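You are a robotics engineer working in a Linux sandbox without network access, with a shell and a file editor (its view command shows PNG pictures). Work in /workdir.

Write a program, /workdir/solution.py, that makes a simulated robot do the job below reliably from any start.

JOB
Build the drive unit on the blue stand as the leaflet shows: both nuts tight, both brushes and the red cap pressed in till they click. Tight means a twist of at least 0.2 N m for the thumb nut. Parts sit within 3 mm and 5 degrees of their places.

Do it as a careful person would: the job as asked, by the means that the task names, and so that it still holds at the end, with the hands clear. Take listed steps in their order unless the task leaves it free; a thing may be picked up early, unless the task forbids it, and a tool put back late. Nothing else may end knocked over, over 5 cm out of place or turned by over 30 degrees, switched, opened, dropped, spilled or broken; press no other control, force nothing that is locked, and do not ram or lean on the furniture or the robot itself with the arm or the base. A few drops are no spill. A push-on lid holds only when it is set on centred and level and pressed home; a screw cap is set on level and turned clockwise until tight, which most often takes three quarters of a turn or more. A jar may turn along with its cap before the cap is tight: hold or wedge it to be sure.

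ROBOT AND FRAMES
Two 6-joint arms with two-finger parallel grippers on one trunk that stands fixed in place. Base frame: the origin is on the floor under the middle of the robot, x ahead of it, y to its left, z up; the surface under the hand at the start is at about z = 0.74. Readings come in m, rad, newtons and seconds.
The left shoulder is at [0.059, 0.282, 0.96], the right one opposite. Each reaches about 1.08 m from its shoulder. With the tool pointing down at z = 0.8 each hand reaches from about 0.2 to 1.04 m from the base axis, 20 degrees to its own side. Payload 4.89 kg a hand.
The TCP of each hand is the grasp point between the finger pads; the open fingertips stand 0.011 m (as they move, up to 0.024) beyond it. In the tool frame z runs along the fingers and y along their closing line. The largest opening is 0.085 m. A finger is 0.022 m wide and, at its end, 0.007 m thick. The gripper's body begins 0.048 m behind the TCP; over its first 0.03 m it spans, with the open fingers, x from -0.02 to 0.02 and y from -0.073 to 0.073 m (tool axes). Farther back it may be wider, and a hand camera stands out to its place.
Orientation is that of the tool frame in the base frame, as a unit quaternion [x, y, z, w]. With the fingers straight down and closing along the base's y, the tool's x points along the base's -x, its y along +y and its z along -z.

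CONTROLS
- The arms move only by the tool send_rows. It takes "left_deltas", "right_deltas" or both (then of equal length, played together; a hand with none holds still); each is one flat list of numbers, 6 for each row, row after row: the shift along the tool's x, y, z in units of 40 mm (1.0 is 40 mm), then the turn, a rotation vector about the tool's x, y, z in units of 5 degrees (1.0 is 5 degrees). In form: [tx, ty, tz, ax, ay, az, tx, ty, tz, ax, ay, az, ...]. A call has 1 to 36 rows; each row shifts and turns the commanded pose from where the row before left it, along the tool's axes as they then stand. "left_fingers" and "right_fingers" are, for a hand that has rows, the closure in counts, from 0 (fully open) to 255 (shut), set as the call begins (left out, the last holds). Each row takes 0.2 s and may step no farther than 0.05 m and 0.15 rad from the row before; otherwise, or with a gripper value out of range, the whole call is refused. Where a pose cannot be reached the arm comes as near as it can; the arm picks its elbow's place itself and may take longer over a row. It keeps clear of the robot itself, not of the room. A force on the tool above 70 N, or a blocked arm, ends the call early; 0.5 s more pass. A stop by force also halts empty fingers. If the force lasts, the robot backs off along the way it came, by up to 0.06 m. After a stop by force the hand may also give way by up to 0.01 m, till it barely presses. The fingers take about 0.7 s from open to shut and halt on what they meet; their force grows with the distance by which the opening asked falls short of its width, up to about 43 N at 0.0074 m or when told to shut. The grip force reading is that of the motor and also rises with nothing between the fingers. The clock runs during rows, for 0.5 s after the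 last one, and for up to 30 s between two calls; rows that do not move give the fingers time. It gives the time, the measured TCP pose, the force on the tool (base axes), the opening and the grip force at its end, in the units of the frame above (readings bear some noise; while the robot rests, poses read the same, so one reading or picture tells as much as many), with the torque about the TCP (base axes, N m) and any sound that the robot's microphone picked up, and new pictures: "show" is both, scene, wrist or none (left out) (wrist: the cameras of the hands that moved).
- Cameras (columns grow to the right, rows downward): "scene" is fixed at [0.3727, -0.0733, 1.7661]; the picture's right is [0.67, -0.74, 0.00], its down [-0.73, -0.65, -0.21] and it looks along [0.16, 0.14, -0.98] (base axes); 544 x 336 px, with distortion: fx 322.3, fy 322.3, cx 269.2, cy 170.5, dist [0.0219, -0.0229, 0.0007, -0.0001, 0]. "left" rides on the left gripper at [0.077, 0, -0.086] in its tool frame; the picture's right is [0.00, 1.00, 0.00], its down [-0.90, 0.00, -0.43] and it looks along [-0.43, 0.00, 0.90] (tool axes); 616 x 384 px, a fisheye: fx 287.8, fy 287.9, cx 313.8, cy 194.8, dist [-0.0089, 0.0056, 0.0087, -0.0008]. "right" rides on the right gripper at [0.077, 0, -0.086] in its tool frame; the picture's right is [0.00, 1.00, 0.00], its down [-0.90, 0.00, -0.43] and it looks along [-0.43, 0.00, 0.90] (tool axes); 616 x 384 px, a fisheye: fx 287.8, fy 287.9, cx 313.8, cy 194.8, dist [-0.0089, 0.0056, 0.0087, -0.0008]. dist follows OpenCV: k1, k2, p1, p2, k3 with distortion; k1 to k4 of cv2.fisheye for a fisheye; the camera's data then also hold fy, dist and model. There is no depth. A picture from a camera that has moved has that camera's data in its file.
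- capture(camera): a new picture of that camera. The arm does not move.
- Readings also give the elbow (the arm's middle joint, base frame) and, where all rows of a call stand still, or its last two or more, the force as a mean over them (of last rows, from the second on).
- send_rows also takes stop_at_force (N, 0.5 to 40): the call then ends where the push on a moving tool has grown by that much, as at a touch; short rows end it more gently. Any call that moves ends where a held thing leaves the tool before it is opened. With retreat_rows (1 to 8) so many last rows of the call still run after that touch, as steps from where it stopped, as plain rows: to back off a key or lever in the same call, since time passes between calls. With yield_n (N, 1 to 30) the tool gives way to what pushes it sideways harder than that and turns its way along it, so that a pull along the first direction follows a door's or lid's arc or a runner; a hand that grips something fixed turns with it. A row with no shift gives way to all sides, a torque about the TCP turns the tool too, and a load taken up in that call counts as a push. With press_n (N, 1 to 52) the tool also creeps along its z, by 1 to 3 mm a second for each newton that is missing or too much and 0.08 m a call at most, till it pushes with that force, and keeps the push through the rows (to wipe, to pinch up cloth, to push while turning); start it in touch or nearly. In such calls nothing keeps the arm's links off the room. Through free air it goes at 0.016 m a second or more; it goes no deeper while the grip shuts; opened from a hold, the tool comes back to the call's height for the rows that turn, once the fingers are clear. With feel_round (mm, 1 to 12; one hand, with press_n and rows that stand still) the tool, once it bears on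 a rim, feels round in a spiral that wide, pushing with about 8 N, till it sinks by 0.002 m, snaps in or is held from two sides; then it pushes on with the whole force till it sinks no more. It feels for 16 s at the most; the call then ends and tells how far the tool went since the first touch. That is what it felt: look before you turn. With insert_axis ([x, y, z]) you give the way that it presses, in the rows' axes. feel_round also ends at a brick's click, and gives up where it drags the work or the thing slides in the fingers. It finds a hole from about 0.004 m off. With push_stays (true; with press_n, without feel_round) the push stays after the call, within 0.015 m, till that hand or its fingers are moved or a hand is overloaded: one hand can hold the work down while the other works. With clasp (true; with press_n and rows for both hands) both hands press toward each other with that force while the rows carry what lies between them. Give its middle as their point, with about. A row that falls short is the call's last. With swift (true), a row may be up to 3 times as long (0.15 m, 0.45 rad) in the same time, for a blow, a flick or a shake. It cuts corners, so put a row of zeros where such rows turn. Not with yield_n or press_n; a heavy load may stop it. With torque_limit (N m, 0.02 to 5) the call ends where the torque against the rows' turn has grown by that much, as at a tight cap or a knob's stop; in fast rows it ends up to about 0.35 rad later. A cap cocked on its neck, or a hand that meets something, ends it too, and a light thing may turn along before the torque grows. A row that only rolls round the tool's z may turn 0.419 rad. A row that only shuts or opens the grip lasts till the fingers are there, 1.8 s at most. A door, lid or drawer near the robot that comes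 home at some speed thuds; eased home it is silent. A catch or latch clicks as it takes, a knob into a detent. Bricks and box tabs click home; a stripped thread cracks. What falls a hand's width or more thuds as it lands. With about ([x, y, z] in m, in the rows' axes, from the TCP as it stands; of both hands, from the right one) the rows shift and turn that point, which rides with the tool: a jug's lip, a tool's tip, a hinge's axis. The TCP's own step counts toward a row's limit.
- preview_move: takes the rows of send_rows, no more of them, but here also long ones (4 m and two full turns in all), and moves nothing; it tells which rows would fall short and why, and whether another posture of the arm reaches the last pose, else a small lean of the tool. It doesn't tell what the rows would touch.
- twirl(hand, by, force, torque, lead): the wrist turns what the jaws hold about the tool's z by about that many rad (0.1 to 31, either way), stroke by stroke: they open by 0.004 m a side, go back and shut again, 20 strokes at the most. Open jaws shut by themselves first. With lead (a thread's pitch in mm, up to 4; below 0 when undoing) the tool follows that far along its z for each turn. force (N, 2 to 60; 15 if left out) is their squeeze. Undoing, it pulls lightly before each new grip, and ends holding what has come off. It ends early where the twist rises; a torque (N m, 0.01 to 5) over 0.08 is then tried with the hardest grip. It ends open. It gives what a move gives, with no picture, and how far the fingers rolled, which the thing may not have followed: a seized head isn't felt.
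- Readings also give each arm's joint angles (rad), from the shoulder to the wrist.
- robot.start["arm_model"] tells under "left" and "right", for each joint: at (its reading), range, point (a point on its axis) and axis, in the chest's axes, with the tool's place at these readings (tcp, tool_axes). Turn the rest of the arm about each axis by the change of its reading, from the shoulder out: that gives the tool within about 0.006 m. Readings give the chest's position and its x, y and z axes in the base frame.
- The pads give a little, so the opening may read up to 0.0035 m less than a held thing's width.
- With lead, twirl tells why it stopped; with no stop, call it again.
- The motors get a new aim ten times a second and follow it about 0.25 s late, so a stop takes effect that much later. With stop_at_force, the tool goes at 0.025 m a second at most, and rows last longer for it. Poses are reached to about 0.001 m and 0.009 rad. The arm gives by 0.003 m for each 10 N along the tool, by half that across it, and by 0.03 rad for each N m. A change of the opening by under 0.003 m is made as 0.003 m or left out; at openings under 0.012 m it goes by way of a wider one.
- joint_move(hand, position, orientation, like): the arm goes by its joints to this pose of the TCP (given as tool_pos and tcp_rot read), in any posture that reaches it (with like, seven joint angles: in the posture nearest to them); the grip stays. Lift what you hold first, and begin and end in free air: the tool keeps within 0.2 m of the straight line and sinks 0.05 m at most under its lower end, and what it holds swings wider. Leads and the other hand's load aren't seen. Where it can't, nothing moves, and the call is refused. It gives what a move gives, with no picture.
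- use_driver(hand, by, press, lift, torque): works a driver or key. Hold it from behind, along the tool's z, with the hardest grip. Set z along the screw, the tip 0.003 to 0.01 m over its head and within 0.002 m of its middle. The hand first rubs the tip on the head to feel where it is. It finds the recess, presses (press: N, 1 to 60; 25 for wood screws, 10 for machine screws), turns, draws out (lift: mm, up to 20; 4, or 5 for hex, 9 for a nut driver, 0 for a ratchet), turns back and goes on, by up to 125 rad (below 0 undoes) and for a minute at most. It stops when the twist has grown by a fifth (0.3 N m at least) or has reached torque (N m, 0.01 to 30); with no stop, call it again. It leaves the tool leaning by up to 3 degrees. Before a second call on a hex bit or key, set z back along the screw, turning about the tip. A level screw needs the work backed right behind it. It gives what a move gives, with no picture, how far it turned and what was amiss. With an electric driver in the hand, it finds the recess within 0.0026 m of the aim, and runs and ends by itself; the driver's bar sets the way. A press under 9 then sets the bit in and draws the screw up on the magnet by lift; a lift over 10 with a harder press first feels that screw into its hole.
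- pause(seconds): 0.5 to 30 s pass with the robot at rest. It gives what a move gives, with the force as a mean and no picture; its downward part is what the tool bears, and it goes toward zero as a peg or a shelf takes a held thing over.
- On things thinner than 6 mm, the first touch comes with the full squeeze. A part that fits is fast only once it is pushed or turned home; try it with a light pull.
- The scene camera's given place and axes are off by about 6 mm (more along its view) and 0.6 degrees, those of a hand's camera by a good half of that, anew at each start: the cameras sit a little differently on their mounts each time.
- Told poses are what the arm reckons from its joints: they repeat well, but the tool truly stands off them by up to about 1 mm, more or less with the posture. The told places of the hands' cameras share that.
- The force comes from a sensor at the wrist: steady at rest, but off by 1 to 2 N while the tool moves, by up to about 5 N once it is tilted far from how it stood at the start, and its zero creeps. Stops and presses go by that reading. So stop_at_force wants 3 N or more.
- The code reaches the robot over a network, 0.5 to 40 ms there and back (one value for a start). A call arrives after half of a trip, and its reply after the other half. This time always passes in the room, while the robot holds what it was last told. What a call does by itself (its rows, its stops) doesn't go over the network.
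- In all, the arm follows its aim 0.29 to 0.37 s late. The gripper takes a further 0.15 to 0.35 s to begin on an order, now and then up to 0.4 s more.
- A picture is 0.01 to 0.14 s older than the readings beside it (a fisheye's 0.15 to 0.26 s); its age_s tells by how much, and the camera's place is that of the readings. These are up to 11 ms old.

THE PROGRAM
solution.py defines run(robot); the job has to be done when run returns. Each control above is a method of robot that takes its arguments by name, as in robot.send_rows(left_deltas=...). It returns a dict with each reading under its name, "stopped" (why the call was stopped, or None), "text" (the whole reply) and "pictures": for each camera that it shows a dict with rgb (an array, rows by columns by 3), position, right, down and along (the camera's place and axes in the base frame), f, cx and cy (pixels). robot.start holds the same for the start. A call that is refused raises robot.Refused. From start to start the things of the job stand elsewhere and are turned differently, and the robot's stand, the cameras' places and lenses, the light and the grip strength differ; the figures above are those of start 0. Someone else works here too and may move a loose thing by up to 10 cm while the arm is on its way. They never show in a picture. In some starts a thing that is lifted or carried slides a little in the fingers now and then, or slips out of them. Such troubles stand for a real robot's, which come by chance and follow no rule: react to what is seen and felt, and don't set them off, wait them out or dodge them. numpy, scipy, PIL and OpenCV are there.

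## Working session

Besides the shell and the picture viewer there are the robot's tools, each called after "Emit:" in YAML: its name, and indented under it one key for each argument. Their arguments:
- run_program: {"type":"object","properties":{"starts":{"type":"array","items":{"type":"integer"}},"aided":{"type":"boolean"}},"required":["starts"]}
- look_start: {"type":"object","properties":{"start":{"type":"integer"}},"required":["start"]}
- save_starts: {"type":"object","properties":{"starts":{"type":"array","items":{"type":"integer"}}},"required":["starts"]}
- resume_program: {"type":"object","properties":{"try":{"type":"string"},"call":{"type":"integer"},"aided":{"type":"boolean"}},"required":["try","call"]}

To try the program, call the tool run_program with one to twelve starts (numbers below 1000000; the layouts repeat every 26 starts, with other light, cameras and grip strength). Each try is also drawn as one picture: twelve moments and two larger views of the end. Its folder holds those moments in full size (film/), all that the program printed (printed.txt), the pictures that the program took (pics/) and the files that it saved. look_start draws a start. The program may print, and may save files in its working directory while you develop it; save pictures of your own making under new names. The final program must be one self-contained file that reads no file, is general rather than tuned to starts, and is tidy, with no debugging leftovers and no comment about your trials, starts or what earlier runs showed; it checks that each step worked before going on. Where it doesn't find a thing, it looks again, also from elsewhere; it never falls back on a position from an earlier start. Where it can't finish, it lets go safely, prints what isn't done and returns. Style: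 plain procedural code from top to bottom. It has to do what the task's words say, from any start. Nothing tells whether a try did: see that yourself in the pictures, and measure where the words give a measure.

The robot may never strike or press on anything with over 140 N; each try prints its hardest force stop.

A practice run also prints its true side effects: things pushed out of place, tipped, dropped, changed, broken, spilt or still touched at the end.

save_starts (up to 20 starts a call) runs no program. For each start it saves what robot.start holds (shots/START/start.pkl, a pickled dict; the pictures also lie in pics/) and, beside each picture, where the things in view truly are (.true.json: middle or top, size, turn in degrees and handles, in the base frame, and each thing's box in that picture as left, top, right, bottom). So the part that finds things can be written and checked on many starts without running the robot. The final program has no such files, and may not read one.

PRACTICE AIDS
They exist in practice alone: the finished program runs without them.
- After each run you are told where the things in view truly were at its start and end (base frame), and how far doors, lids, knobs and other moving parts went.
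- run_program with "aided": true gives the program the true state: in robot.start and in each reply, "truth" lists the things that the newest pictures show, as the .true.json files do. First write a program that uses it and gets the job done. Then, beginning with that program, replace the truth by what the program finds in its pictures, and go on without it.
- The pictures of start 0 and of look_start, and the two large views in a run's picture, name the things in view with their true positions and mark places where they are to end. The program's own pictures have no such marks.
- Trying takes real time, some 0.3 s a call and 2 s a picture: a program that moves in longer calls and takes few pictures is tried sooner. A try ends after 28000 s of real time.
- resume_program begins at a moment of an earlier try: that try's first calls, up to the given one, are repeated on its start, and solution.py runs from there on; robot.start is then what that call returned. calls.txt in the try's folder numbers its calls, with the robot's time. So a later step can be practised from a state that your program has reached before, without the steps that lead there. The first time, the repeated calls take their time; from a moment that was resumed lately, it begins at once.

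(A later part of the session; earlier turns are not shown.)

```bash
cd /workdir; cat src/10_basics.py src/20_shapes.py src/25_parts.py src/30_camera.py src/35_colours.py
```

```text
"""Builds the drive unit on the blue stand, in the order of its leaflet.

Lengths are in millimetres and angles in degrees. A pose is a 4 x 4 matrix in the base frame.
"""
import functools
import itertools

import cv2
import numpy as np
from scipy import ndimage
from scipy.spatial import cKDTree
from scipy.spatial.transform import Rotation

cv2.setNumThreads(1)

BENCH = 740.0
X, Y, Z = np.eye(3)


class Record:
    def __init__(self, **fields):
        self.__dict__.update(fields)


# ---------------------------------------------------------------- poses

def unit(v):
    v = np.asarray(v, float)
    return v / np.maximum(np.linalg.norm(v, axis=-1, keepdims=True), 1e-9)


def norm(v):
    return np.linalg.norm(v, axis=-1)


def angle_between(a, b):
    return float(np.degrees(np.arccos(np.clip(unit(a) @ unit(b), -1, 1))))


def swing_to(a, b):
    """The rotation vector that turns one direction into another."""
    return unit(np.cross(a, b)) * angle_between(a, b)


def shift(v):
    pose = np.eye(4)
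    pose[:3, 3] = v
    return pose


def turn(rotation_vector, about=(0, 0, 0)):
    pose = np.eye(4)
    pose[:3, :3] = cv2.Rodrigues(np.radians(np.asarray(rotation_vector, float)))[0]
    pose[:3, 3] = about - pose[:3, :3] @ about
    return pose


def turn_of(pose):
    return np.degrees(cv2.Rodrigues(np.ascontiguousarray(pose[:3, :3]))[0].ravel())


def inverse(pose):
    back = np.eye(4)
    back[:3, :3] = pose[:3, :3].T
    back[:3, 3] = -pose[:3, :3].T @ pose[:3, 3]
    return back


def apply(pose, points):
    return np.asarray(points) @ pose[:3, :3].T + pose[:3, 3]


def frame(origin, z, y=None):
    """The pose at origin with the given z axis, and a y axis as near to y as can be."""
    z = unit(z)
    if y is None:
        y = Y if abs(z[1]) < 0.9 else X
    x = unit(np.cross(y, z))
    pose = shift(origin)
    pose[:3, :3] = np.column_stack([x, np.cross(z, x), z])
    return pose


def heading(degrees):
    return np.array([np.cos(np.radians(degrees)), np.sin(np.radians(degrees)), 0.0])


def between(a, b, share):
    pose = a @ turn(share * turn_of(inverse(a) @ b))
    pose[:3, 3] = a[:3, 3] + share * (b[:3, 3] - a[:3, 3])
    return pose


def thinned(count, most):
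    return np.linspace(0, count - 1, min(count, most)).astype(int)


# ---------------------------------------------------------------- shapes

AIR, GREEN, WOOD, BLUE, GOLD, COPPER, RED, DARK, PALE, IRON = range(10)
VOXEL = 0.6


def circle(diameter, x=0, y=0, corners=40, start=0):
    angles = np.radians(start + np.arange(corners) * 360 / corners)
    return np.column_stack([np.cos(angles), np.sin(angles)]) * diameter / 2 + (x, y)


def hull(*outlines):
    return cv2.convexHull(np.vstack(outlines).astype(np.float32))[:, 0].astype(float)


def box(length, width, x=0, y=0, radius=0, angle=0):
    corners = np.array([(1, 1), (-1, 1), (-1, -1), (1, -1)]) * (length / 2 - radius, width / 2 - radius) + (x, y)
    if radius:
        corners = hull(*[circle(2 * radius, *corner, corners=20) for corner in corners])
    return corners @ turn(angle * Z)[:2, :2].T


def prism(outline, low, high, colour, taper=1.0, axes=(0, 1, 2)):
    """A convex outline drawn out along the last of the axes. With the colour AIR it cuts a hole."""
    sides = np.roll(outline, -1, 0) - outline
    return Record(outline=outline, middle=outline.mean(0), sides=sides, normals=unit(sides[:, ::-1] * (1, -1)),
                  low=low, high=high, colour=colour, taper=taper, axes=axes)


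def rod(diameter, low, high, colour, x=0, y=0, top=None, axes=(0, 1, 2)):
    return prism(circle(diameter, x, y), low, high, colour, (top or diameter) / diameter, axes)


def prism_scale(solid, height):
    return 1 + (solid.taper - 1) * (height - solid.low) / (solid.high - solid.low)


def paint(solids, coordinates):
    """The colour at the given x, y and z coordinates, which broadcast against each other."""
    colours = np.zeros(np.broadcast(*coordinates).shape, np.uint8)
    for solid in solids:
        u, v, w = (coordinates[axis] for axis in solid.axes)
        planes = solid.normals / np.sum(solid.normals * (solid.outline - solid.middle), 1, keepdims=True)
        gauge = np.max(np.multiply.outer(u - solid.middle[0], planes[:, 0])
                       + np.multiply.outer(v - solid.middle[1], planes[:, 1]), -1)
        colours[gauge <= np.where((w >= solid.low) & (w <= solid.high), prism_scale(solid, w), -1)] = solid.colour
    return colours


def prism_points(solid, flat, height):
    height = np.broadcast_to(height, len(flat)).astype(float)
    flat = solid.middle + (flat - solid.middle) * prism_scale(solid, height)[:, None]
    return np.column_stack([flat, height])[:, np.argsort(solid.axes)]


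def prism_normals(solid):
    slope = np.sum(solid.normals * (solid.outline - solid.middle), 1) * (1 - solid.taper) / (solid.high - solid.low)
    return unit(np.column_stack([solid.normals, slope]))[:, np.argsort(solid.axes)]


def rim_edges(solids, solid, spacing):
    """Edge samples round both ends of a prism: place, tangent, two face normals, way out, sharpness."""
    ends = np.cumsum(norm(solid.sides))
    count = max(12, int(ends[-1] / spacing))
    along = (np.arange(count) + 0.37) * ends[-1] / count
    side = np.searchsorted(ends, along)
    flat = solid.outline[side] + solid.sides[side] * (1 - (ends[side] - along) / norm(solid.sides)[side])[:, None]
    order = np.argsort(solid.axes)
    tangent = np.column_stack([unit(solid.sides)[side], np.zeros(count)])[:, order]
    wall = prism_normals(solid)[side]
    for height, sign in ((solid.low, -1), (solid.high, 1)):
        points = prism_points(solid, flat, height)
        cap = np.tile(sign * Z[order], (count, 1))
        level = np.cross(tangent, Z[order])
        ways = np.array([np.cos(a) * level + np.sin(a) * cap for a in np.radians(np.arange(12) * 30 + 15)])
        around = paint(solids, np.moveaxis(points + 0.12 * ways, -1, 0))
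        filled = np.sum(around > 0, 0)
        two_colours = around.max(0) != np.where(around > 0, around, 99).min(0)
        keep = (filled > 0) & (filled < 12) & ((filled < 6) | (filled > 8) | two_colours)
        out = unit(np.sum(ways * (around == 0)[..., None], 0))
        flip = -1 if solid.colour == AIR else 1
        yield np.column_stack([points, tangent, flip * wall, cap, out, np.ones(count)])[keep]


def side_edges(solids, solid, spacing):
    """Edge samples along a prism's side. Those that aren't sharp count only where they form the outline."""
    count = max(1, round((solid.high - solid.low) / spacing))
    heights = solid.low + (np.arange(count) + 0.5) * (solid.high - solid.low) / count
    flat = np.tile(solid.outline, (count, 1))
    heights = np.repeat(heights, len(solid.outline))
    points = prism_points(solid, flat, heights)
    tangent = unit(prism_points(solid, flat, heights + 1) - points)
    normals = prism_normals(solid) * (-1 if solid.colour == AIR else 1)
    first, second = np.tile(normals, (count, 1)), np.tile(np.roll(normals, 1, 0), (count, 1))
    out = unit(first + second)
    keep = (paint(solids, (points + 0.2 * out).T) == AIR) & (paint(solids, (points - 0.2 * out).T) != AIR)
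    return np.column_stack([points, tangent, first, second, out, np.sum(first * second, 1) < 0.8])[keep]


def make_shape(solids, spacing=2.0):
    """Voxels to tell what hides what, edge samples to fit to pictures, and coloured surface points."""
    corners = np.vstack([prism_points(solid, solid.outline, height)
                         for solid in solids if solid.colour != AIR for height in (solid.low, solid.high)])
    low, high = corners.min(0), corners.max(0)
    origin = low - 1.5 * VOXEL
    grid = paint(solids, np.ix_(*[np.arange(a, b + 2 * VOXEL, VOXEL) for a, b in zip(origin, high)]))
    cells = np.argwhere((grid > 0) & ~ndimage.binary_erosion(grid > 0))
    cells = np.random.default_rng(0).permutation(cells)
    _, first = np.unique((cells * VOXEL // spacing) @ (1, 1e3, 1e6), return_index=True)
    cells = cells[np.sort(first)]
    edges = np.vstack([block for solid in solids
                       for block in (*rim_edges(solids, solid, spacing), side_edges(solids, solid, spacing))])
    edges = edges[edges[:, 2] > min(low[2] + 0.1, -0.1)]
    steps = np.array(list(itertools.product(range(-2, 3), repeat=3)))
    normals = unit((np.pad(grid, 2)[tuple((cells + 2 + steps[:, None]).T)] == AIR) @ steps)
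    middle = (low + high) / 2
    core = ndimage.binary_erosion(ndimage.binary_fill_holes(grid > 0, np.ones((3, 3, 1))), iterations=2)
    return Record(grid=grid, core=core, spacing=spacing, origin=origin, low=low, high=high, middle=middle, radius=norm(corners - middle).max(),
                  corners=corners, skin=origin + cells * VOXEL, normals=normals, colours=grid[tuple(cells.T)],
                  points=edges[:, 0:3], tangents=edges[:, 3:6], faces=(edges[:, 6:9], edges[:, 9:12]),
                  outward=edges[:, 12:15], sharp=edges[:, 15] > 0)


def colour_at(shape, points):
    cells = ((points - shape.origin) / VOXEL + 0.5).astype(np.int32)
    return shape.grid.ravel()[np.ravel_multi_index(np.moveaxis(cells, -1, 0), shape.grid.shape, mode="clip")]


def hidden_by(shape, points, eye, first=1.0):
    """Which points the shape hides from the eye, all given in the shape's own frame."""
    ways = unit(eye - points)
    safe = np.where(np.abs(ways) < 1e-6, 1e-6, ways)
    a, b = (shape.low - points) / safe, (shape.high - points) / safe
    enter, leave = np.maximum(np.minimum(a, b).max(1), first), np.maximum(a, b).min(1)
    hidden = leave > enter
    if hidden.any():
        enter, leave = enter[hidden, None], leave[hidden, None]
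        steps = enter + (leave - enter) * np.linspace(0, 1, int(np.clip((leave - enter).max() / 2, 6, 32))) ** 1.5
        hidden[hidden] = colour_at(shape, points[hidden, None] + ways[hidden, None] * steps[..., None]).any(1)
    return hidden


# ---------------------------------------------------------------- the kit

ROD = 39.0
SIDEWAYS = (1, 2, 0)
BOTH = (-1, 1)


def flange(tip):
    return hull(circle(56, corners=60), circle(tip, 0, ROD), circle(tip, 0, -ROD))


def kit_solids(v):
    """Every part with its z along the motor's axis, from its lowest face up; a brush from its tip back.

    The ends of the rods and of the shaft count from their tops and have no edges where they are cut off.
    """
    return {
        "stand": [prism(box(116, 110), 0, 5.6, BLUE), prism(box(44, 100, radius=8), 5.6, 39.5, BLUE),
                  *[rod(13.2, 5.6, 6.3, PALE, 46.1 * a, 42.1 * b) for a in BOTH for b in BOTH],
                  *[rod(4, 39.5, 46, PALE, 0, 24.5 * a) for a in BOTH], rod(11.5, 8, 39.5, AIR)],
        "shield": [prism(flange(20), 0, 8, PALE), rod(38, 8, 14, PALE), rod(31.5, 8, 14, AIR), rod(15, 0, 8, AIR),
                   *[rod(5.4, 0, 8, AIR, 0, 24.5 * a) for a in BOTH],
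                   *[rod(5.7, 8, 126, PALE, 0, ROD * a) for a in BOTH]],
        "field": [*[prism(box(6, 9, 24.7, angle=a + b), low, low + 8, COPPER)
                    for low in (0, 38) for a in (0, 180) for b in (-36, -18, 0, 18, 36)],
                  prism(flange(16), 8, 38, IRON), rod(42.8, 8, 38, AIR), *[rod(7, 8, 38, AIR, 0, ROD * a) for a in BOTH]],
        "armature": [rod(8.8, 0.5, 204, PALE), rod(15, 49.5, 55.5, PALE),
                     rod(24, 55.5, 58.5, COPPER, top=33), rod(33, 58.5, 68, COPPER),
                     rod(39.3, 68, 98, IRON), rod(33, 98, 105, COPPER),
                     rod(33, 105, 108, COPPER, top=24), rod(23.6, 108, 128.5, COPPER)],
        "bracket": [*[prism(box(14, 17, 21 * a), 0, 18, DARK) for a in BOTH],
                    *[rod(14, low, low + 1, GOLD, 0, 9, axes=SIDEWAYS) for low in (-29, 28)],
                    rod(9, -29, 29, AIR, 0, 9, axes=SIDEWAYS),
                    prism(flange(20), 18, 25.2, PALE), rod(38.3, 25.2, 31.6, PALE),
                    rod(31.5, 25.2, 31.6, AIR), rod(15, 18, 25.2, AIR),
                    *[rod(7.4, 18, 25.2, AIR, 0, ROD * a) for a in BOTH]],
        "bearing": [rod(30, 0, 9, PALE), rod(24.6, 0, 9, RED), rod(16.4, 0, 9, PALE), rod(11, 0, 9, AIR)],
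        "short sleeve": [rod(12.7, 0, 27, DARK), rod(7, 0, 27, AIR)],
        "long sleeve": [rod(12.9, 0, 35, PALE), rod(7, 0, 35, AIR)],
        "washer": [rod(18, 0, 2.4, PALE), rod(7.3, 0, 2.4, AIR)],
        "nut": [rod(15, 0, 6.2, GOLD), rod(25, 6.2, 14, GOLD), rod(25, 14, 15, GOLD, top=23.8), rod(6.5, 0, 15, AIR)],
        "brush": [prism(box(4.8, 4.8), 0, 7, IRON), rod(7.5, 7, 18.6, GOLD),
                  prism(circle(14.8, corners=8, start=22.5), 18.6, 35.4, DARK)],
        "collar": [rod(17.8, 0, 14.8, GOLD), rod(10.4, 0, 14.8, AIR)],
        "fan": [rod(56, 0, 1.5, GOLD), rod(20, 1.5, 12, GOLD),
                *[prism(box(18.4, 1.5, 18.8, angle=a), 1.5, 12, GOLD) for a in range(0, 360, 30)], rod(10.2, 0, 12, AIR)],
        "pulley": [rod(40, 0, 3.5, PALE), rod(40, 3.5, 9, PALE, top=28), rod(28, 9, 14.5, PALE, top=40),
                   rod(40, 14.5, 18, PALE), rod(10.4, 0, 18, AIR)],
        "cap": [rod(17, 0, 11.1, RED), rod(17, 11.1, 14.5, RED, top=11.2), rod(10.4, 0, 10, AIR)],
        "rod's end": [rod(6, -16, -1, PALE), rod(6, -1, 0, PALE, top=4.2)],
        "shaft's end": [rod(9.9, -20, -1.6, PALE), rod(9.9, -1.6, 0, PALE, top=7)],
        "post": [prism(box(100, 80), 0, 9, WOOD), prism(box(40, 40, radius=4), 9, 61, WOOD),
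                 rod(11.5, 20, 61, AIR)],
        "cradle": [prism(box(110, 80), 0, 9, WOOD),
                   *[prism(box(8, 32, 24 * a), 9, 29, WOOD) for a in BOTH]],
        "board": [prism(box(116, 210), 0, 9, WOOD)],
    }


FIXTURES = ("board", "post", "cradle")
KIT = ["shield", "short sleeve", "short sleeve", "bearing", "field", "long sleeve", "long sleeve", "armature", "bracket",
       "washer", "washer", "bearing", "nut", "nut", "brush", "brush", "collar", "fan", "pulley", "cap"]
SHAPES = {}


def build_shapes():
    for name, solids in kit_solids(lambda k, d: d).items():
        SHAPES[name] = make_shape(solids, 4.0 if name in FIXTURES + ("stand",) else 2.0 if name in KIT else 1.0)


# ---------------------------------------------------------------- pictures

NOMINAL_MOUNT = np.array([[0, -0.9028, -0.4301, 76.9], [1, 0, 0, 0], [0, -0.4301, 0.9028, -85.8], [0, 0, 0, 1]])


def tip_reach(opening):
    """How far the fingertips stand beyond the TCP."""
    return np.sqrt(57.15 ** 2 - (opening / 2 - 6) ** 2) - 33


def hand_boxes(opening):
    """The hand as boxes in the tool frame: lowest corners and highest corners."""
    half, tip = opening / 2, tip_reach(opening)
    finger = [(-11, half, tip - 38, 11, half + 7, tip), (-8, half, tip - 38, 8, half + 13, tip - 6),
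              (-15, half, tip - 60, 15, half + 31, tip - 38), (-20, 0.5 * half, -62, 20, 50 + 0.56 * half, tip - 58)]
    mirrored = [(a, -e, c, d, -b, f) for a, b, c, d, e, f in finger]
    body = [(-20, -60 - 0.32 * half, -100, 20, 60 + 0.32 * half, -56), (-16, -30, -100, 16, 30, -48),
            (-38, -38, -200, 38, 38, -99), (-56, -17, -121, -20, 17, -82), (38, -15, -126, 100, 15, -82)]
    boxes = np.array(finger + mirrored + body, float)
    return boxes[:, :3], boxes[:, 3:]


def project(view, points):
    local = (points - view.pose[:3, 3]) @ view.pose[:3, :3]
    aside = np.maximum(np.hypot(local[..., 0], local[..., 1]), 1e-9)
    angle = np.arctan2(aside, local[..., 2])
    square = np.minimum(angle, 1.4) ** 2
    k = view.distortion
    radius = angle * (1 + square * (k[0] + square * (k[1] + square * (k[2] + square * k[3]))))
    return local[..., :2] * (radius / aside)[..., None] * view.focal + view.centre


def sight_lines(view, pixels):
    flat = (np.asarray(pixels, float) - view.centre) / view.focal
    radius = np.maximum(norm(flat), 1e-9)
    angle, k = radius, view.distortion
    for _ in range(4):
        square = angle ** 2
        angle = radius / (1 + square * (k[0] + square * (k[1] + square * (k[2] + square * k[3]))))
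    local = np.concatenate([flat * (np.sin(angle) / radius)[..., None], np.cos(angle)[..., None]], -1)
    return local @ view.pose[:3, :3].T


def free_pixels(view, opening):
    """The part of a picture that shows neither the lens's dark rim nor the hand itself."""
    free = np.zeros(view.image.shape[:2], np.uint8)
    cv2.circle(free, tuple(int(c) for c in view.centre), int(1.07 * view.focal[0]), 1, -1)
    free[:3], free[-3:], free[:, :3], free[:, -3:] = 0, 0, 0, 0
    lows, highs = hand_boxes(opening)
    for low, high in zip(lows[:-3], highs[:-3]):
        corners = np.array(list(itertools.product(*zip(low - 0.7, high + 0.7))))
        pixels = project(view, apply(view.tool, corners))
        cv2.fillConvexPoly(free, cv2.convexHull(np.round(pixels).astype(np.int32)), 0)
    return free


def make_view(picture, hand):
    """A hand camera's picture with its pose. The camera's axes are told more finely than the tool's."""
    tool = shift(hand.pose[:3, 3])
    told = np.column_stack([picture["right"], picture["down"], picture["along"]])
    tool[:3, :3] = Rotation.from_matrix(told @ NOMINAL_MOUNT[:3, :3].T).as_matrix()
    view = Record(hand=hand.name, tool=tool, pose=tool @ hand.mount, tint=hand.tint,
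                  focal=np.array([picture["f"], picture["fy"]]), centre=np.array([picture["cx"], picture["cy"]]),
                  distortion=np.array(picture["dist"], float), colours=None,
                  image=cv2.GaussianBlur(np.asarray(picture["rgb"], np.float32), (0, 0), 0.7))
    view.free = free_pixels(view, hand.opening)
    return view


def look_up(layers, pixels, layer=None):
    columns = np.clip((pixels[..., 0] + 0.5).astype(np.int32), 0, layers.shape[-1] - 1)
    rows = np.clip((pixels[..., 1] + 0.5).astype(np.int32), 0, layers.shape[-2] - 1)
    return layers[rows, columns] if layer is None else layers[layer, rows, columns]


# ---------------------------------------------------------------- colours

# Relative to the bench: the two ends of each colour's range of tints, its spread, its range of brightness.
PALETTE = {
    GREEN: ((-0.015, -0.015), (0.003, 0.004), 0.022, (-0.7, 0.4)),
    WOOD: ((0.26, -0.14), (0.38, -0.38), 0.04, (-1.3, 0.1)),
    BLUE: ((-0.08, 0.27), (-0.6, 0.62), 0.06, (-1.6, 0.6)),
    GOLD: ((0.12, -0.24), (0.4, -1.5), 0.08, (-1.6, 0.9)),
    COPPER: ((0.5, -0.34), (0.85, -1.0), 0.08, (-1.6, 0.9)),
    RED: ((0.42, 0.03), (1.2, -0.2), 0.08, (-1.2, 0.9)),
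    DARK: ((0.02, 0.03), (0.09, 0.07), 0.05, (-4.0, -0.8)),
    PALE: ((0.06, 0.045), (0.14, 0.04), 0.035, (-0.45, 0.9)),
}


def tones(image):
    """Logarithms of red over green, blue over green, and brightness."""
    red, green, blue = (np.log(image[..., channel] + 8) for channel in range(3))
    return red - green, blue - green, np.maximum(np.maximum(red, green), blue)


def bench_tint(views):
    """The bench's pale green as one camera shows it; all other colours are judged against it."""
    samples = np.column_stack(tones(np.vstack([view.image[20:220:4, 150:-150:4].reshape(-1, 3) for view in views])))
    samples = samples[(samples[:, 2] > 4.4) & (samples[:, 2] < 5.55), :2]
    tint = np.array([-0.08, -0.06])
    for width in (0.15, 0.1, 0.06, 0.03, 0.03, 0.02, 0.02):
        weights = np.exp(-0.5 * np.sum(((samples - tint) / width) ** 2, 1))
        tint = (weights @ samples + tint) / (weights.sum() + 1)
    return tint


def colour_layers(view):
    """For each colour of the palette, how likely each pixel is to have it, from 0 to 255."""
    if view.colours is None:
        red, blue, light = tones(view.image)
        red, blue = red - np.float32(view.tint[0]), blue - np.float32(view.tint[1])
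        bench = light[(np.hypot(red, blue) < 0.025) & (light > 4.3) & (view.free > 0)]
        light = light - np.float32(np.percentile(np.r_[bench, np.full(1500, 5.15)], 65))
        layers = np.full((IRON + 1, *light.shape), 1e-4, np.float32)
        for colour, ((r0, b0), (r1, b1), spread, (dim, bright)) in PALETTE.items():
            share = np.clip(((red - r0) * (r1 - r0) + (blue - b0) * (b1 - b0)) / ((r1 - r0) ** 2 + (b1 - b0) ** 2), 0, 1)
            off = ((red - r0 - share * (r1 - r0)) ** 2 + (blue - b0 - share * (b1 - b0)) ** 2) / spread ** 2
            off = 1 + (off + ((light - np.clip(light, dim, bright)) / 0.14) ** 2) / 6
            layers[colour] = 0.05 / spread / np.square(off * off)
        view.colours = (255 * layers / layers.sum(0)).astype(np.uint8)
        view.colours[IRON] = view.colours[DARK] + view.colours[PALE]
    return view.colours
```

```bash
cd /workdir; cat src/40_fit.py src/45_find.py
```

```text
# ---------------------------------------------------------------- fitting a shape to pictures

def in_sight(view, points, others):
    seen = look_up(view.free, project(view, points)) > 0
    for thing in others:
        if seen.any():
            back = inverse(thing.pose)
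            seen[seen] = ~hidden_by(SHAPES[thing.kind], apply(back, points[seen]), apply(back, view.pose[:3, 3]), 3.0)
    return seen


def visible_edges(shape, pose, view, others=(), most=220):
    """The numbers of the shape's edge samples that show in a view."""
    eye = apply(inverse(pose), view.pose[:3, 3])
    first, second = (np.einsum("ij,ij->i", face, eye - shape.points) > 0 for face in shape.faces)
    chosen = np.flatnonzero(np.where(shape.sharp, True, first != second))
    chosen = chosen[thinned(len(chosen), 2 * most)]
    lifted = shape.points[chosen] + 0.7 * shape.outward[chosen]
    shown = ~hidden_by(shape, lifted, eye)
    chosen = chosen[shown][in_sight(view, apply(pose, lifted[shown]), others)]
    return chosen[thinned(len(chosen), most)]


def edge_lines(shape, pose, view, chosen):
    """For edge samples: their places, pixels, normals in the picture, and pixels across per millimetre moved."""
    points = apply(pose, shape.points[chosen])
    pixels = project(view, points + np.vstack([np.zeros(3), 0.1 * np.eye(3)])[:, None])
    slopes = (pixels[1:] - pixels[0]) / 0.1
    along = np.einsum("kij,ik->ij", slopes, shape.tangents[chosen] @ pose[:3, :3].T)
    across = unit(along[:, ::-1] * (1, -1))
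    return points, pixels[0], across, np.einsum("kij,ij->ik", slopes, across)


def nearest_steps(view, pixels, across, reach):
    """How far along its normal the picture steps near each pixel, and how clear that step is (0 to 1)."""
    step = 0.5 if reach < 3 else 1.0
    offsets = np.arange(-np.ceil(reach / step) - 2, np.ceil(reach / step) + 3) * step
    line = pixels[:, None] + across[:, None] * offsets[:, None]
    aside = (across[:, ::-1] * (1, -1))[:, None]
    profile = sum(cv2.remap(view.image, (line + side * aside).astype(np.float32), None, cv2.INTER_LINEAR,
                            borderMode=cv2.BORDER_REPLICATE) for side in (-1, 0, 1)) / 3
    change = (profile[:, 2:] - profile[:, :-2]) / (2 * step)
    grey = change.mean(-1)
    strength = np.sqrt(grey ** 2 + 2 * np.sum((change - grey[..., None]) ** 2, -1))
    before, here, after = strength[:, :-2], strength[:, 1:-1], strength[:, 2:]
    merit = np.where((here >= before) & (here > after), here / (here + 8), 0) * np.exp(-0.7 * (offsets[2:-2] / reach) ** 2)
    rows, best = np.arange(len(pixels)), merit.argmax(1)
    before, here, after = before[rows, best], here[rows, best], after[rows, best]
    fine = np.clip(0.5 * (after - before) / np.maximum(2 * here - before - after, 1e-6), -0.5, 0.5)
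    return offsets[2:-2][best] + fine * step, np.where(merit[rows, best] > 0, np.clip((here - 1.5) / 4, 0, 1), 0)


def edge_equations(shape, pose, view, chosen, reach, about):
    """Rows of least squares for a small shift and turn (degrees, about a point) of the shape."""
    points, pixels, across, slopes = edge_lines(shape, pose, view, chosen)
    misses, clarity = nearest_steps(view, pixels, across, reach)
    return np.hstack([slopes, np.radians(np.cross(points - about, slopes))]), misses, clarity


def robust_solve(rows, misses, weights, scale, prior, pull):
    answer = np.zeros(rows.shape[1])
    for spread in (2 * scale, scale, scale):
        trust = weights / (1 + ((misses - rows @ answer) / spread) ** 2) ** 2
        answer = np.linalg.solve((rows.T * trust) @ rows + prior, (rows.T * trust) @ misses + prior @ pull)
    return answer


FREE = (20, 20, 20, 40, 40, 40)
FLAT = (20, 20, 0.01, 0.01, 0.01, 40)
LEVEL = (20, 20, 20, 0.01, 0.01, 40)


def fit(kind, pose, views, others=(), reaches=(4, 3, 2, 1.5), slack=FREE, axes=np.eye(3), about=None):
    """The pose at which a shape's edges lie best on the pictures' edges.

    slack tells how far it is likely to be off the given pose, along the given axes and about them through a point.
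    """
    shape, start = SHAPES[kind], pose
    pivot = shape.middle if about is None else apply(inverse(pose), about)
    both = np.kron(np.eye(2), axes)
    prior = both @ np.diag(4 / np.square(slack, dtype=float)) @ both.T
    for reach in reaches:
        chosen = [(view, visible_edges(shape, pose, view, others)) for view in views]
        for _ in range(2):
            middle = apply(pose, pivot)
            blocks = [edge_equations(shape, pose, view, edges, reach, middle) for view, edges in chosen if len(edges)]
            if not blocks:
                return pose
            rows, misses, clarity = (np.concatenate(column) for column in zip(*blocks))
            pull = np.r_[apply(start, pivot) - middle, turn_of(start @ inverse(pose))]
            change = robust_solve(rows, misses, clarity, 0.5 * reach, prior, pull)
            pose = shift(change[:3]) @ turn(change[3:], middle) @ pose
    return pose


def edge_match(kind, pose, views, others=()):
    """The share of a shape's visible edges that the pictures bear out."""
    shape, hits = SHAPES[kind], [np.zeros(6)]
    for view in views:
        chosen = visible_edges(shape, pose, view, others)
        if len(chosen):
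            _, pixels, across, _ = edge_lines(shape, pose, view, chosen)
            misses, clarity = nearest_steps(view, pixels, across, 2)
            hits.append(clarity * np.exp(-0.5 * (misses / 0.9) ** 2))
    return float(np.concatenate(hits).mean())


def fit_mount(views, mount, stand):
    """Where the camera truly sits on the hand, from views of the stand from several sides."""
    shape = SHAPES["stand"]
    prior = np.diag(4 / np.square(np.r_[20, 20, 0.01, 0.01, 0.01, 20, 3, 3, 3, 0.5, 0.5, 0.5]))
    for reach in (9, 7, 5, 4, 3, 2, 2, 1.5, 1.5):
        blocks = []
        for view in views:
            chosen = visible_edges(shape, stand, view, most=400)
            rows, misses, clarity = edge_equations(shape, stand, view, chosen, reach, stand[:3, 3])
            swing = rows[:, 3:] + np.radians(np.cross(stand[:3, 3] - view.pose[:3, 3], rows[:, :3]))
            axes = view.pose[:3, :3]
            blocks.append((np.hstack([rows, -rows[:, :3] @ axes, -swing @ axes]), misses, clarity))
        rows, misses, clarity = (np.concatenate(column) for column in zip(*blocks))
        back = inverse(mount) @ NOMINAL_MOUNT
        change = robust_solve(rows, misses, clarity, 0.5 * reach, prior, np.r_[np.zeros(6), back[:3, 3], turn_of(back)])
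        stand = shift(change[:3]) @ turn(change[3:6], stand[:3, 3]) @ stand
        mount = mount @ shift(change[6:9]) @ turn(change[9:])
        for view in views:
            view.pose = view.tool @ mount
    return mount, stand


# ---------------------------------------------------------------- finding things

CELL, STOREY, STOREYS = 2.0, 4.0, 17
PEDESTALS = {"bearing": 6, "washer": 8}
SEARCH_ORDER = FIXTURES + ("armature", "field", "bracket", "shield", "fan", "pulley", "bearing", "brush", "cap", "nut",
                           "collar", "washer", "long sleeve", "short sleeve")


def resting_ways(tilts, spins=(0,), step=15):
    """Orientations to try, in groups that look too much alike to be told apart before they are fitted."""
    return [[turn(tilt * heading(way)) @ turn(spin * Z) @ (turn(way * Z) if tilt == 90 else np.eye(4))
             for way in range(0, 360, 360 if tilt in (0, 180) else step if tilt == 90 else 45) for spin in spins]
            for tilt in tilts]


def ways_to_try(kind, fallen):
    """A part that may have fallen could lie any way up."""
    half_turn = range(0, 180, 12)
    if kind in FIXTURES:
        return [resting_ways([0], spins)[0] for spins in ((-3, 0, 3), range(-24, -5, 3), range(6, 25, 3))]
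    if kind == "armature":
        return [[turn(way * Z) @ turn(tilt * X) for way in range(0, 360, 5)] for tilt in (78, 84, 90, 96, 102)]
    if kind in ("shield", "field", "bracket"):
        tilts = [0, 15, 32] if kind == "bracket" or fallen else [0]
        return resting_ways(tilts + [180] * fallen, half_turn) + resting_ways([90] * fallen, (-27, 0, 27, 90), 10)
    if kind == "brush":
        return resting_ways([90] + [180] * fallen)
    if kind == "fan":
        return resting_ways([0] + [25, 90, 155, 180] * fallen, (0, 10, 20))
    if kind in ("nut", "cap"):
        return resting_ways([0, 25, 50, 90, 155, 180])
    return resting_ways([0, 25, 65, 90])


def colour_volume(views, low, high):
    """For cells in storeys over the bench: how much the views from above agree on each colour there."""
    places = np.stack(np.meshgrid(np.arange(low[0], high[0], CELL), np.arange(low[1], high[1], CELL), indexing="ij"), -1)
    cells = np.zeros((IRON + 1, STOREYS, *places.shape[:2]), np.uint8)
    for storey in range(STOREYS):
        height = BENCH + STOREY * storey
        sums = np.zeros((*places.shape[:2], len(cells)), np.float32)
        sums[..., AIR] = 1
        for view in views:
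            slant = norm(places - view.pose[:2, 3]) / (view.pose[2, 3] - height)
            near = slant < (0.7 if len(views) > 6 else 1.3)
            pixels = project(view, np.column_stack([places[near], np.full(near.sum(), height)]))
            weights = look_up(view.free, pixels) / (1 + (slant[near] / 0.35) ** 2) ** 1.5
            sums[near] += (look_up(colour_layers(view), pixels, slice(None)) * weights.astype(np.float32)).T
        cells[:, storey] = np.moveaxis(255 * sums / sums[..., :IRON].sum(-1, keepdims=True), -1, 0)
    return Record(cells=cells, places=places)


def template(shape, way, most=90):
    """Points on top of a shape turned that way, and points just beside it, with their colours and weights."""
    points = apply(way, shape.skin - shape.middle)
    floor = points[:, 2].min()
    order = np.argsort(points[:, 2])
    order = order[points[order, 2] - floor < STOREY * (STOREYS - 1)]
    size = int(shape.radius / CELL) + 6
    top = np.full((2 * size, 2 * size), -1)
    top[tuple(np.round(points[order, :2] / CELL).astype(int).T + size)] = np.arange(len(order))
    top = ndimage.grey_closing(top, 2 + int(shape.spacing > CELL))
    distance, nearest = ndimage.distance_transform_edt(top < 0, return_indices=True)
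    blocks = []
    for zone, sign in ((top >= 0, 1), ((distance > 1.5) & (distance < 3), -1)):
        cells = np.random.default_rng(0).permutation(np.argwhere(zone))[:most]
        source = order[top[tuple(nearest[:, cells[:, 0], cells[:, 1]])]]
        colours = shape.colours[source]
        weights = np.bincount(colours)[colours] ** -0.5
        blocks.append((cells - size, points[source, 2] - floor, colours, sign * weights / weights.sum() / 255))
    return [np.concatenate(column) for column in zip(*blocks)], -floor


def guesses(volume, kind, allowed, fallen, most):
    """The most likely places of a kind of thing; at each, the best pose of every group of orientations."""
    shape, (_, _, rows, columns) = SHAPES[kind], volume.cells.shape
    key = np.bincount(shape.colours, 1 + 4 * (shape.colours < DARK)).argmax()
    present = ndimage.uniform_filter(volume.cells[key, 1:14].max(0), 3) > 90
    reach = 1 + 2 * int(np.clip(0.5 * shape.radius, 4, 22) / CELL)
    stride = 1 if shape.radius < 25 else 2 if shape.radius < 110 else 3
    spots = np.argwhere((ndimage.maximum_filter(present, reach) & allowed)[::stride, ::stride]) * stride
    if not len(spots):
        return []
    places = volume.places[tuple(spots.T)]
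    groups = []
    for ways in ways_to_try(kind, fallen):
        scores, poses = [], []
        for way in ways:
            (cells, heights, colours, weights), middle = template(shape, way)
            for lift in (0,) if kind in FIXTURES else (0, 7, 15):
                storeys = np.minimum(np.round((heights + lift) / STOREY).astype(int), STOREYS - 1)
                offsets = ((colours.astype(int) * STOREYS + storeys) * rows + cells[:, 0]) * columns + cells[:, 1]
                found = volume.cells.take(np.add.outer(offsets, spots @ (columns, 1)), mode="clip")
                scores.append(weights.astype(np.float32) @ found.astype(np.float32))
                poses.append(shift((BENCH + lift + middle) * Z) @ way @ shift(-shape.middle))
        groups.append((np.max(scores, 0), np.argmax(scores, 0), poses))
    best, answer = np.max([scores - 0.12 * (number > 0) for number, (scores, _, _) in enumerate(groups)], 0), []
    while len(answer) < most and best.max() > 0.2:
        apart = norm(places - places[best.argmax()])
        picks = [(np.where(apart < 8, scores, -1), choice, poses) for scores, choice, poses in groups]
        answer.append([shift(np.r_[places[scores.argmax()], 0]) @ poses[choice[scores.argmax()]]
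                       for number, (scores, choice, poses) in enumerate(picks)
                       if number == 0 or scores.max() > best.max() - 0.25])
        best[apart < max(13, 0.6 * shape.radius)] = -1
    return answer


def colour_match(kind, pose, views, others=()):
    """How much of a shape shows its own colours, less how much of what lies just round it does so too."""
    shape, sums = SHAPES[kind], np.array([(0.0, 5.0), (0.0, 3.0)])
    skin, normals, colours = shape.skin[:600], shape.normals[:600], shape.colours[:600]
    mirrors_the_bench = (colours >= PALE) & (normals @ pose[2, :3] < 0.4)
    for view in views:
        eye = apply(inverse(pose), view.pose[:3, 3])
        facing = np.clip(np.sum(normals * unit(eye - skin), 1), 0, 1) ** 2
        facing *= ~hidden_by(shape, skin + normals, eye) * np.where(mirrors_the_bench, 0.1, 1)
        edges = visible_edges(shape, pose, view, most=120)
        ways = unit(shape.points[edges] - eye)
        aside = unit(np.cross(ways, shape.tangents[edges]))
        aside *= np.sign(np.sum(aside * shape.outward[edges], 1, keepdims=True))
        beside = shape.points[edges] + aside * (0.8 + norm(eye - shape.middle) / 150)
        clear = ~hidden_by(shape, beside + 250 * ways, eye)
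        rim = colour_at(shape, shape.points[edges] - 0.9 * shape.outward[edges])
        for row, (points, expected, weights) in enumerate(((skin, colours, facing), (beside, rim, clear))):
            points = apply(pose, points)
            weights = weights * in_sight(view, points, others)
            sums[row] += weights @ (look_up(colour_layers(view), project(view, points), expected) / 255), weights.sum()
    return sums[0, 0] / sums[0, 1] - sums[1, 0] / sums[1, 1]


def likeness(kind, pose, views, others=()):
    return (colour_match(kind, pose, views, others) + edge_match(kind, pose, views, others)) / 2


def middle_of(thing):
    return apply(thing.pose, SHAPES[thing.kind].middle)


def skin_of(thing):
    return apply(thing.pose, SHAPES[thing.kind].skin)


def things_near(things, place, distance):
    return [thing for thing in things if norm(middle_of(thing) - place) < SHAPES[thing.kind].radius + distance]


def best_views(views, place, count):
    showing = [view for view in views if look_up(view.free, project(view, place))]
    return sorted(showing, key=lambda view: norm(view.pose[:3, 3] - place))[:count]


def overlap(thing, others):
    """The share of a thing that would lie inside other things, their holes, or the bench."""
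    shape = SHAPES[thing.kind]
    points = apply(thing.pose, np.vstack([shape.skin[:200], (shape.skin - 2 * shape.normals)[:200]]))
    inside = points[:, 2] < BENCH - 1.5
    for other in others:
        shape = SHAPES[other.kind]
        inside |= colour_at(Record(grid=shape.core, origin=shape.origin), apply(inverse(other.pose), points))
    return inside.mean()


def supports(kind, place, known):
    """The heights of the flat surfaces that a thing at this place could rest on."""
    heights = [BENCH]
    for thing in known:
        spots = apply(inverse(thing.pose), np.column_stack([circle(8, *place[:2], corners=8), np.full(8, BENCH + 3)]))
        if thing.kind in FIXTURES + ("stand",) and kind not in FIXTURES and colour_at(SHAPES[thing.kind], spots).any():
            heights.append(BENCH + (6 if thing.kind == "stand" else 9))
            if thing.kind == "board" and kind in PEDESTALS:
                heights.append(heights[-1] + PEDESTALS[kind])
    return heights


def examine(kind, poses, views, known):
    """Fits each of several poses at one place, and gives the thing that explains the pictures best."""
    shape = SHAPES[kind]
    place = apply(poses[0], shape.middle)
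    views = best_views(views, place, 6 if shape.radius > 60 else 4)
    near = things_near(known, place, shape.radius + 15)
    tall = [thing for thing in near if thing.kind != "board"]
    reaches = (5, 4, 3, 2, 1.5)
    options = []
    for pose in poses:
        fits = [] if kind in FIXTURES else [(fit(kind, pose, views, tall, reaches, (5, 5, 4, 6, 6, 10)), 0)]
        axis = pose[:3, 2]
        square = axis * ((0, 0, 1) if abs(axis[2]) > 0.7 else (1, 1, 0))
        if angle_between(axis, square) < 9 and kind != "armature":
            pose = turn(swing_to(axis, square), apply(pose, shape.middle)) @ pose
            lowest = apply(pose, shape.corners)[:, 2].min()
            fits += [(fit(kind, shift((height - lowest) * Z) @ pose, views, tall, reaches, FLAT), 0.04)
                     for height in supports(kind, place, near)]
        for fitted, bonus in fits:
            thing = Record(kind=kind, pose=fitted, state="loose")
            thing.score = likeness(kind, fitted, views, tall) - overlap(thing, near) + bonus
            options.append(thing)
    return max(options, key=lambda thing: thing.score + 0.02 * thing.pose[2, 2])


def find_things(volume, views, wanted, known, allowed, fallen=False):
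    """Looks for the wanted kinds of things, the large ones first, as they may hide or mimic small ones."""
    found = []
    for kind in sorted(set(wanted), key=SEARCH_ORDER.index):
        count, free, options, chosen = wanted.count(kind), allowed.copy(), [], []
        for thing in known + found:
            if thing.kind not in FIXTURES + ("stand", "armature") and SHAPES[kind].radius < 25:
                free &= ~footprint(volume, thing)
            elif thing.kind in FIXTURES and kind in FIXTURES:
                free &= ~grown(footprint(volume, thing), 20)
        for poses in guesses(volume, kind, free, fallen, count + 14):
            options.append(examine(kind, poses, views, known + found))
            chosen = []
            for thing in sorted(options, key=lambda thing: -thing.score):
                if len(chosen) < count and thing.score > 0.5 and overlap(thing, chosen) < 0.1 and all(
                        norm(middle_of(thing) - middle_of(other)) > 12 for other in chosen):
                    chosen.append(thing)
            if len(chosen) == count and (chosen[-1].score > 0.8 or chosen[-1].score > 0.66 and len(options) > count + 1):
                break
        found += chosen
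        LOG.append((kind, options, chosen))
    return found


def backdrop(volume, stand):
    """How far each cell lies behind the foot of a leaflet that stands at the back of the bench."""
    ahead = volume.places[..., 0] - stand.pose[0, 3]
    covered = cv2.morphologyEx((volume.cells[GREEN, 0] < 110).astype(np.uint8), cv2.MORPH_OPEN, np.ones((9, 61), np.uint8))
    covered = np.cumprod((covered & (ahead > 160))[::-1], 0)[::-1]
    return CELL * np.cumsum(covered, 0)


def footprint(volume, thing):
    marks = np.zeros(volume.places.shape[:2], np.uint8)
    cells = np.round((skin_of(thing)[:, :2] - volume.places[0, 0]) / CELL).astype(int)
    marks[tuple(cells[np.all((cells >= 0) & (cells < marks.shape), 1)].T)] = 1
    return cv2.morphologyEx(marks, cv2.MORPH_CLOSE, np.ones((7, 7), np.uint8)) > 0


LOG = []
```

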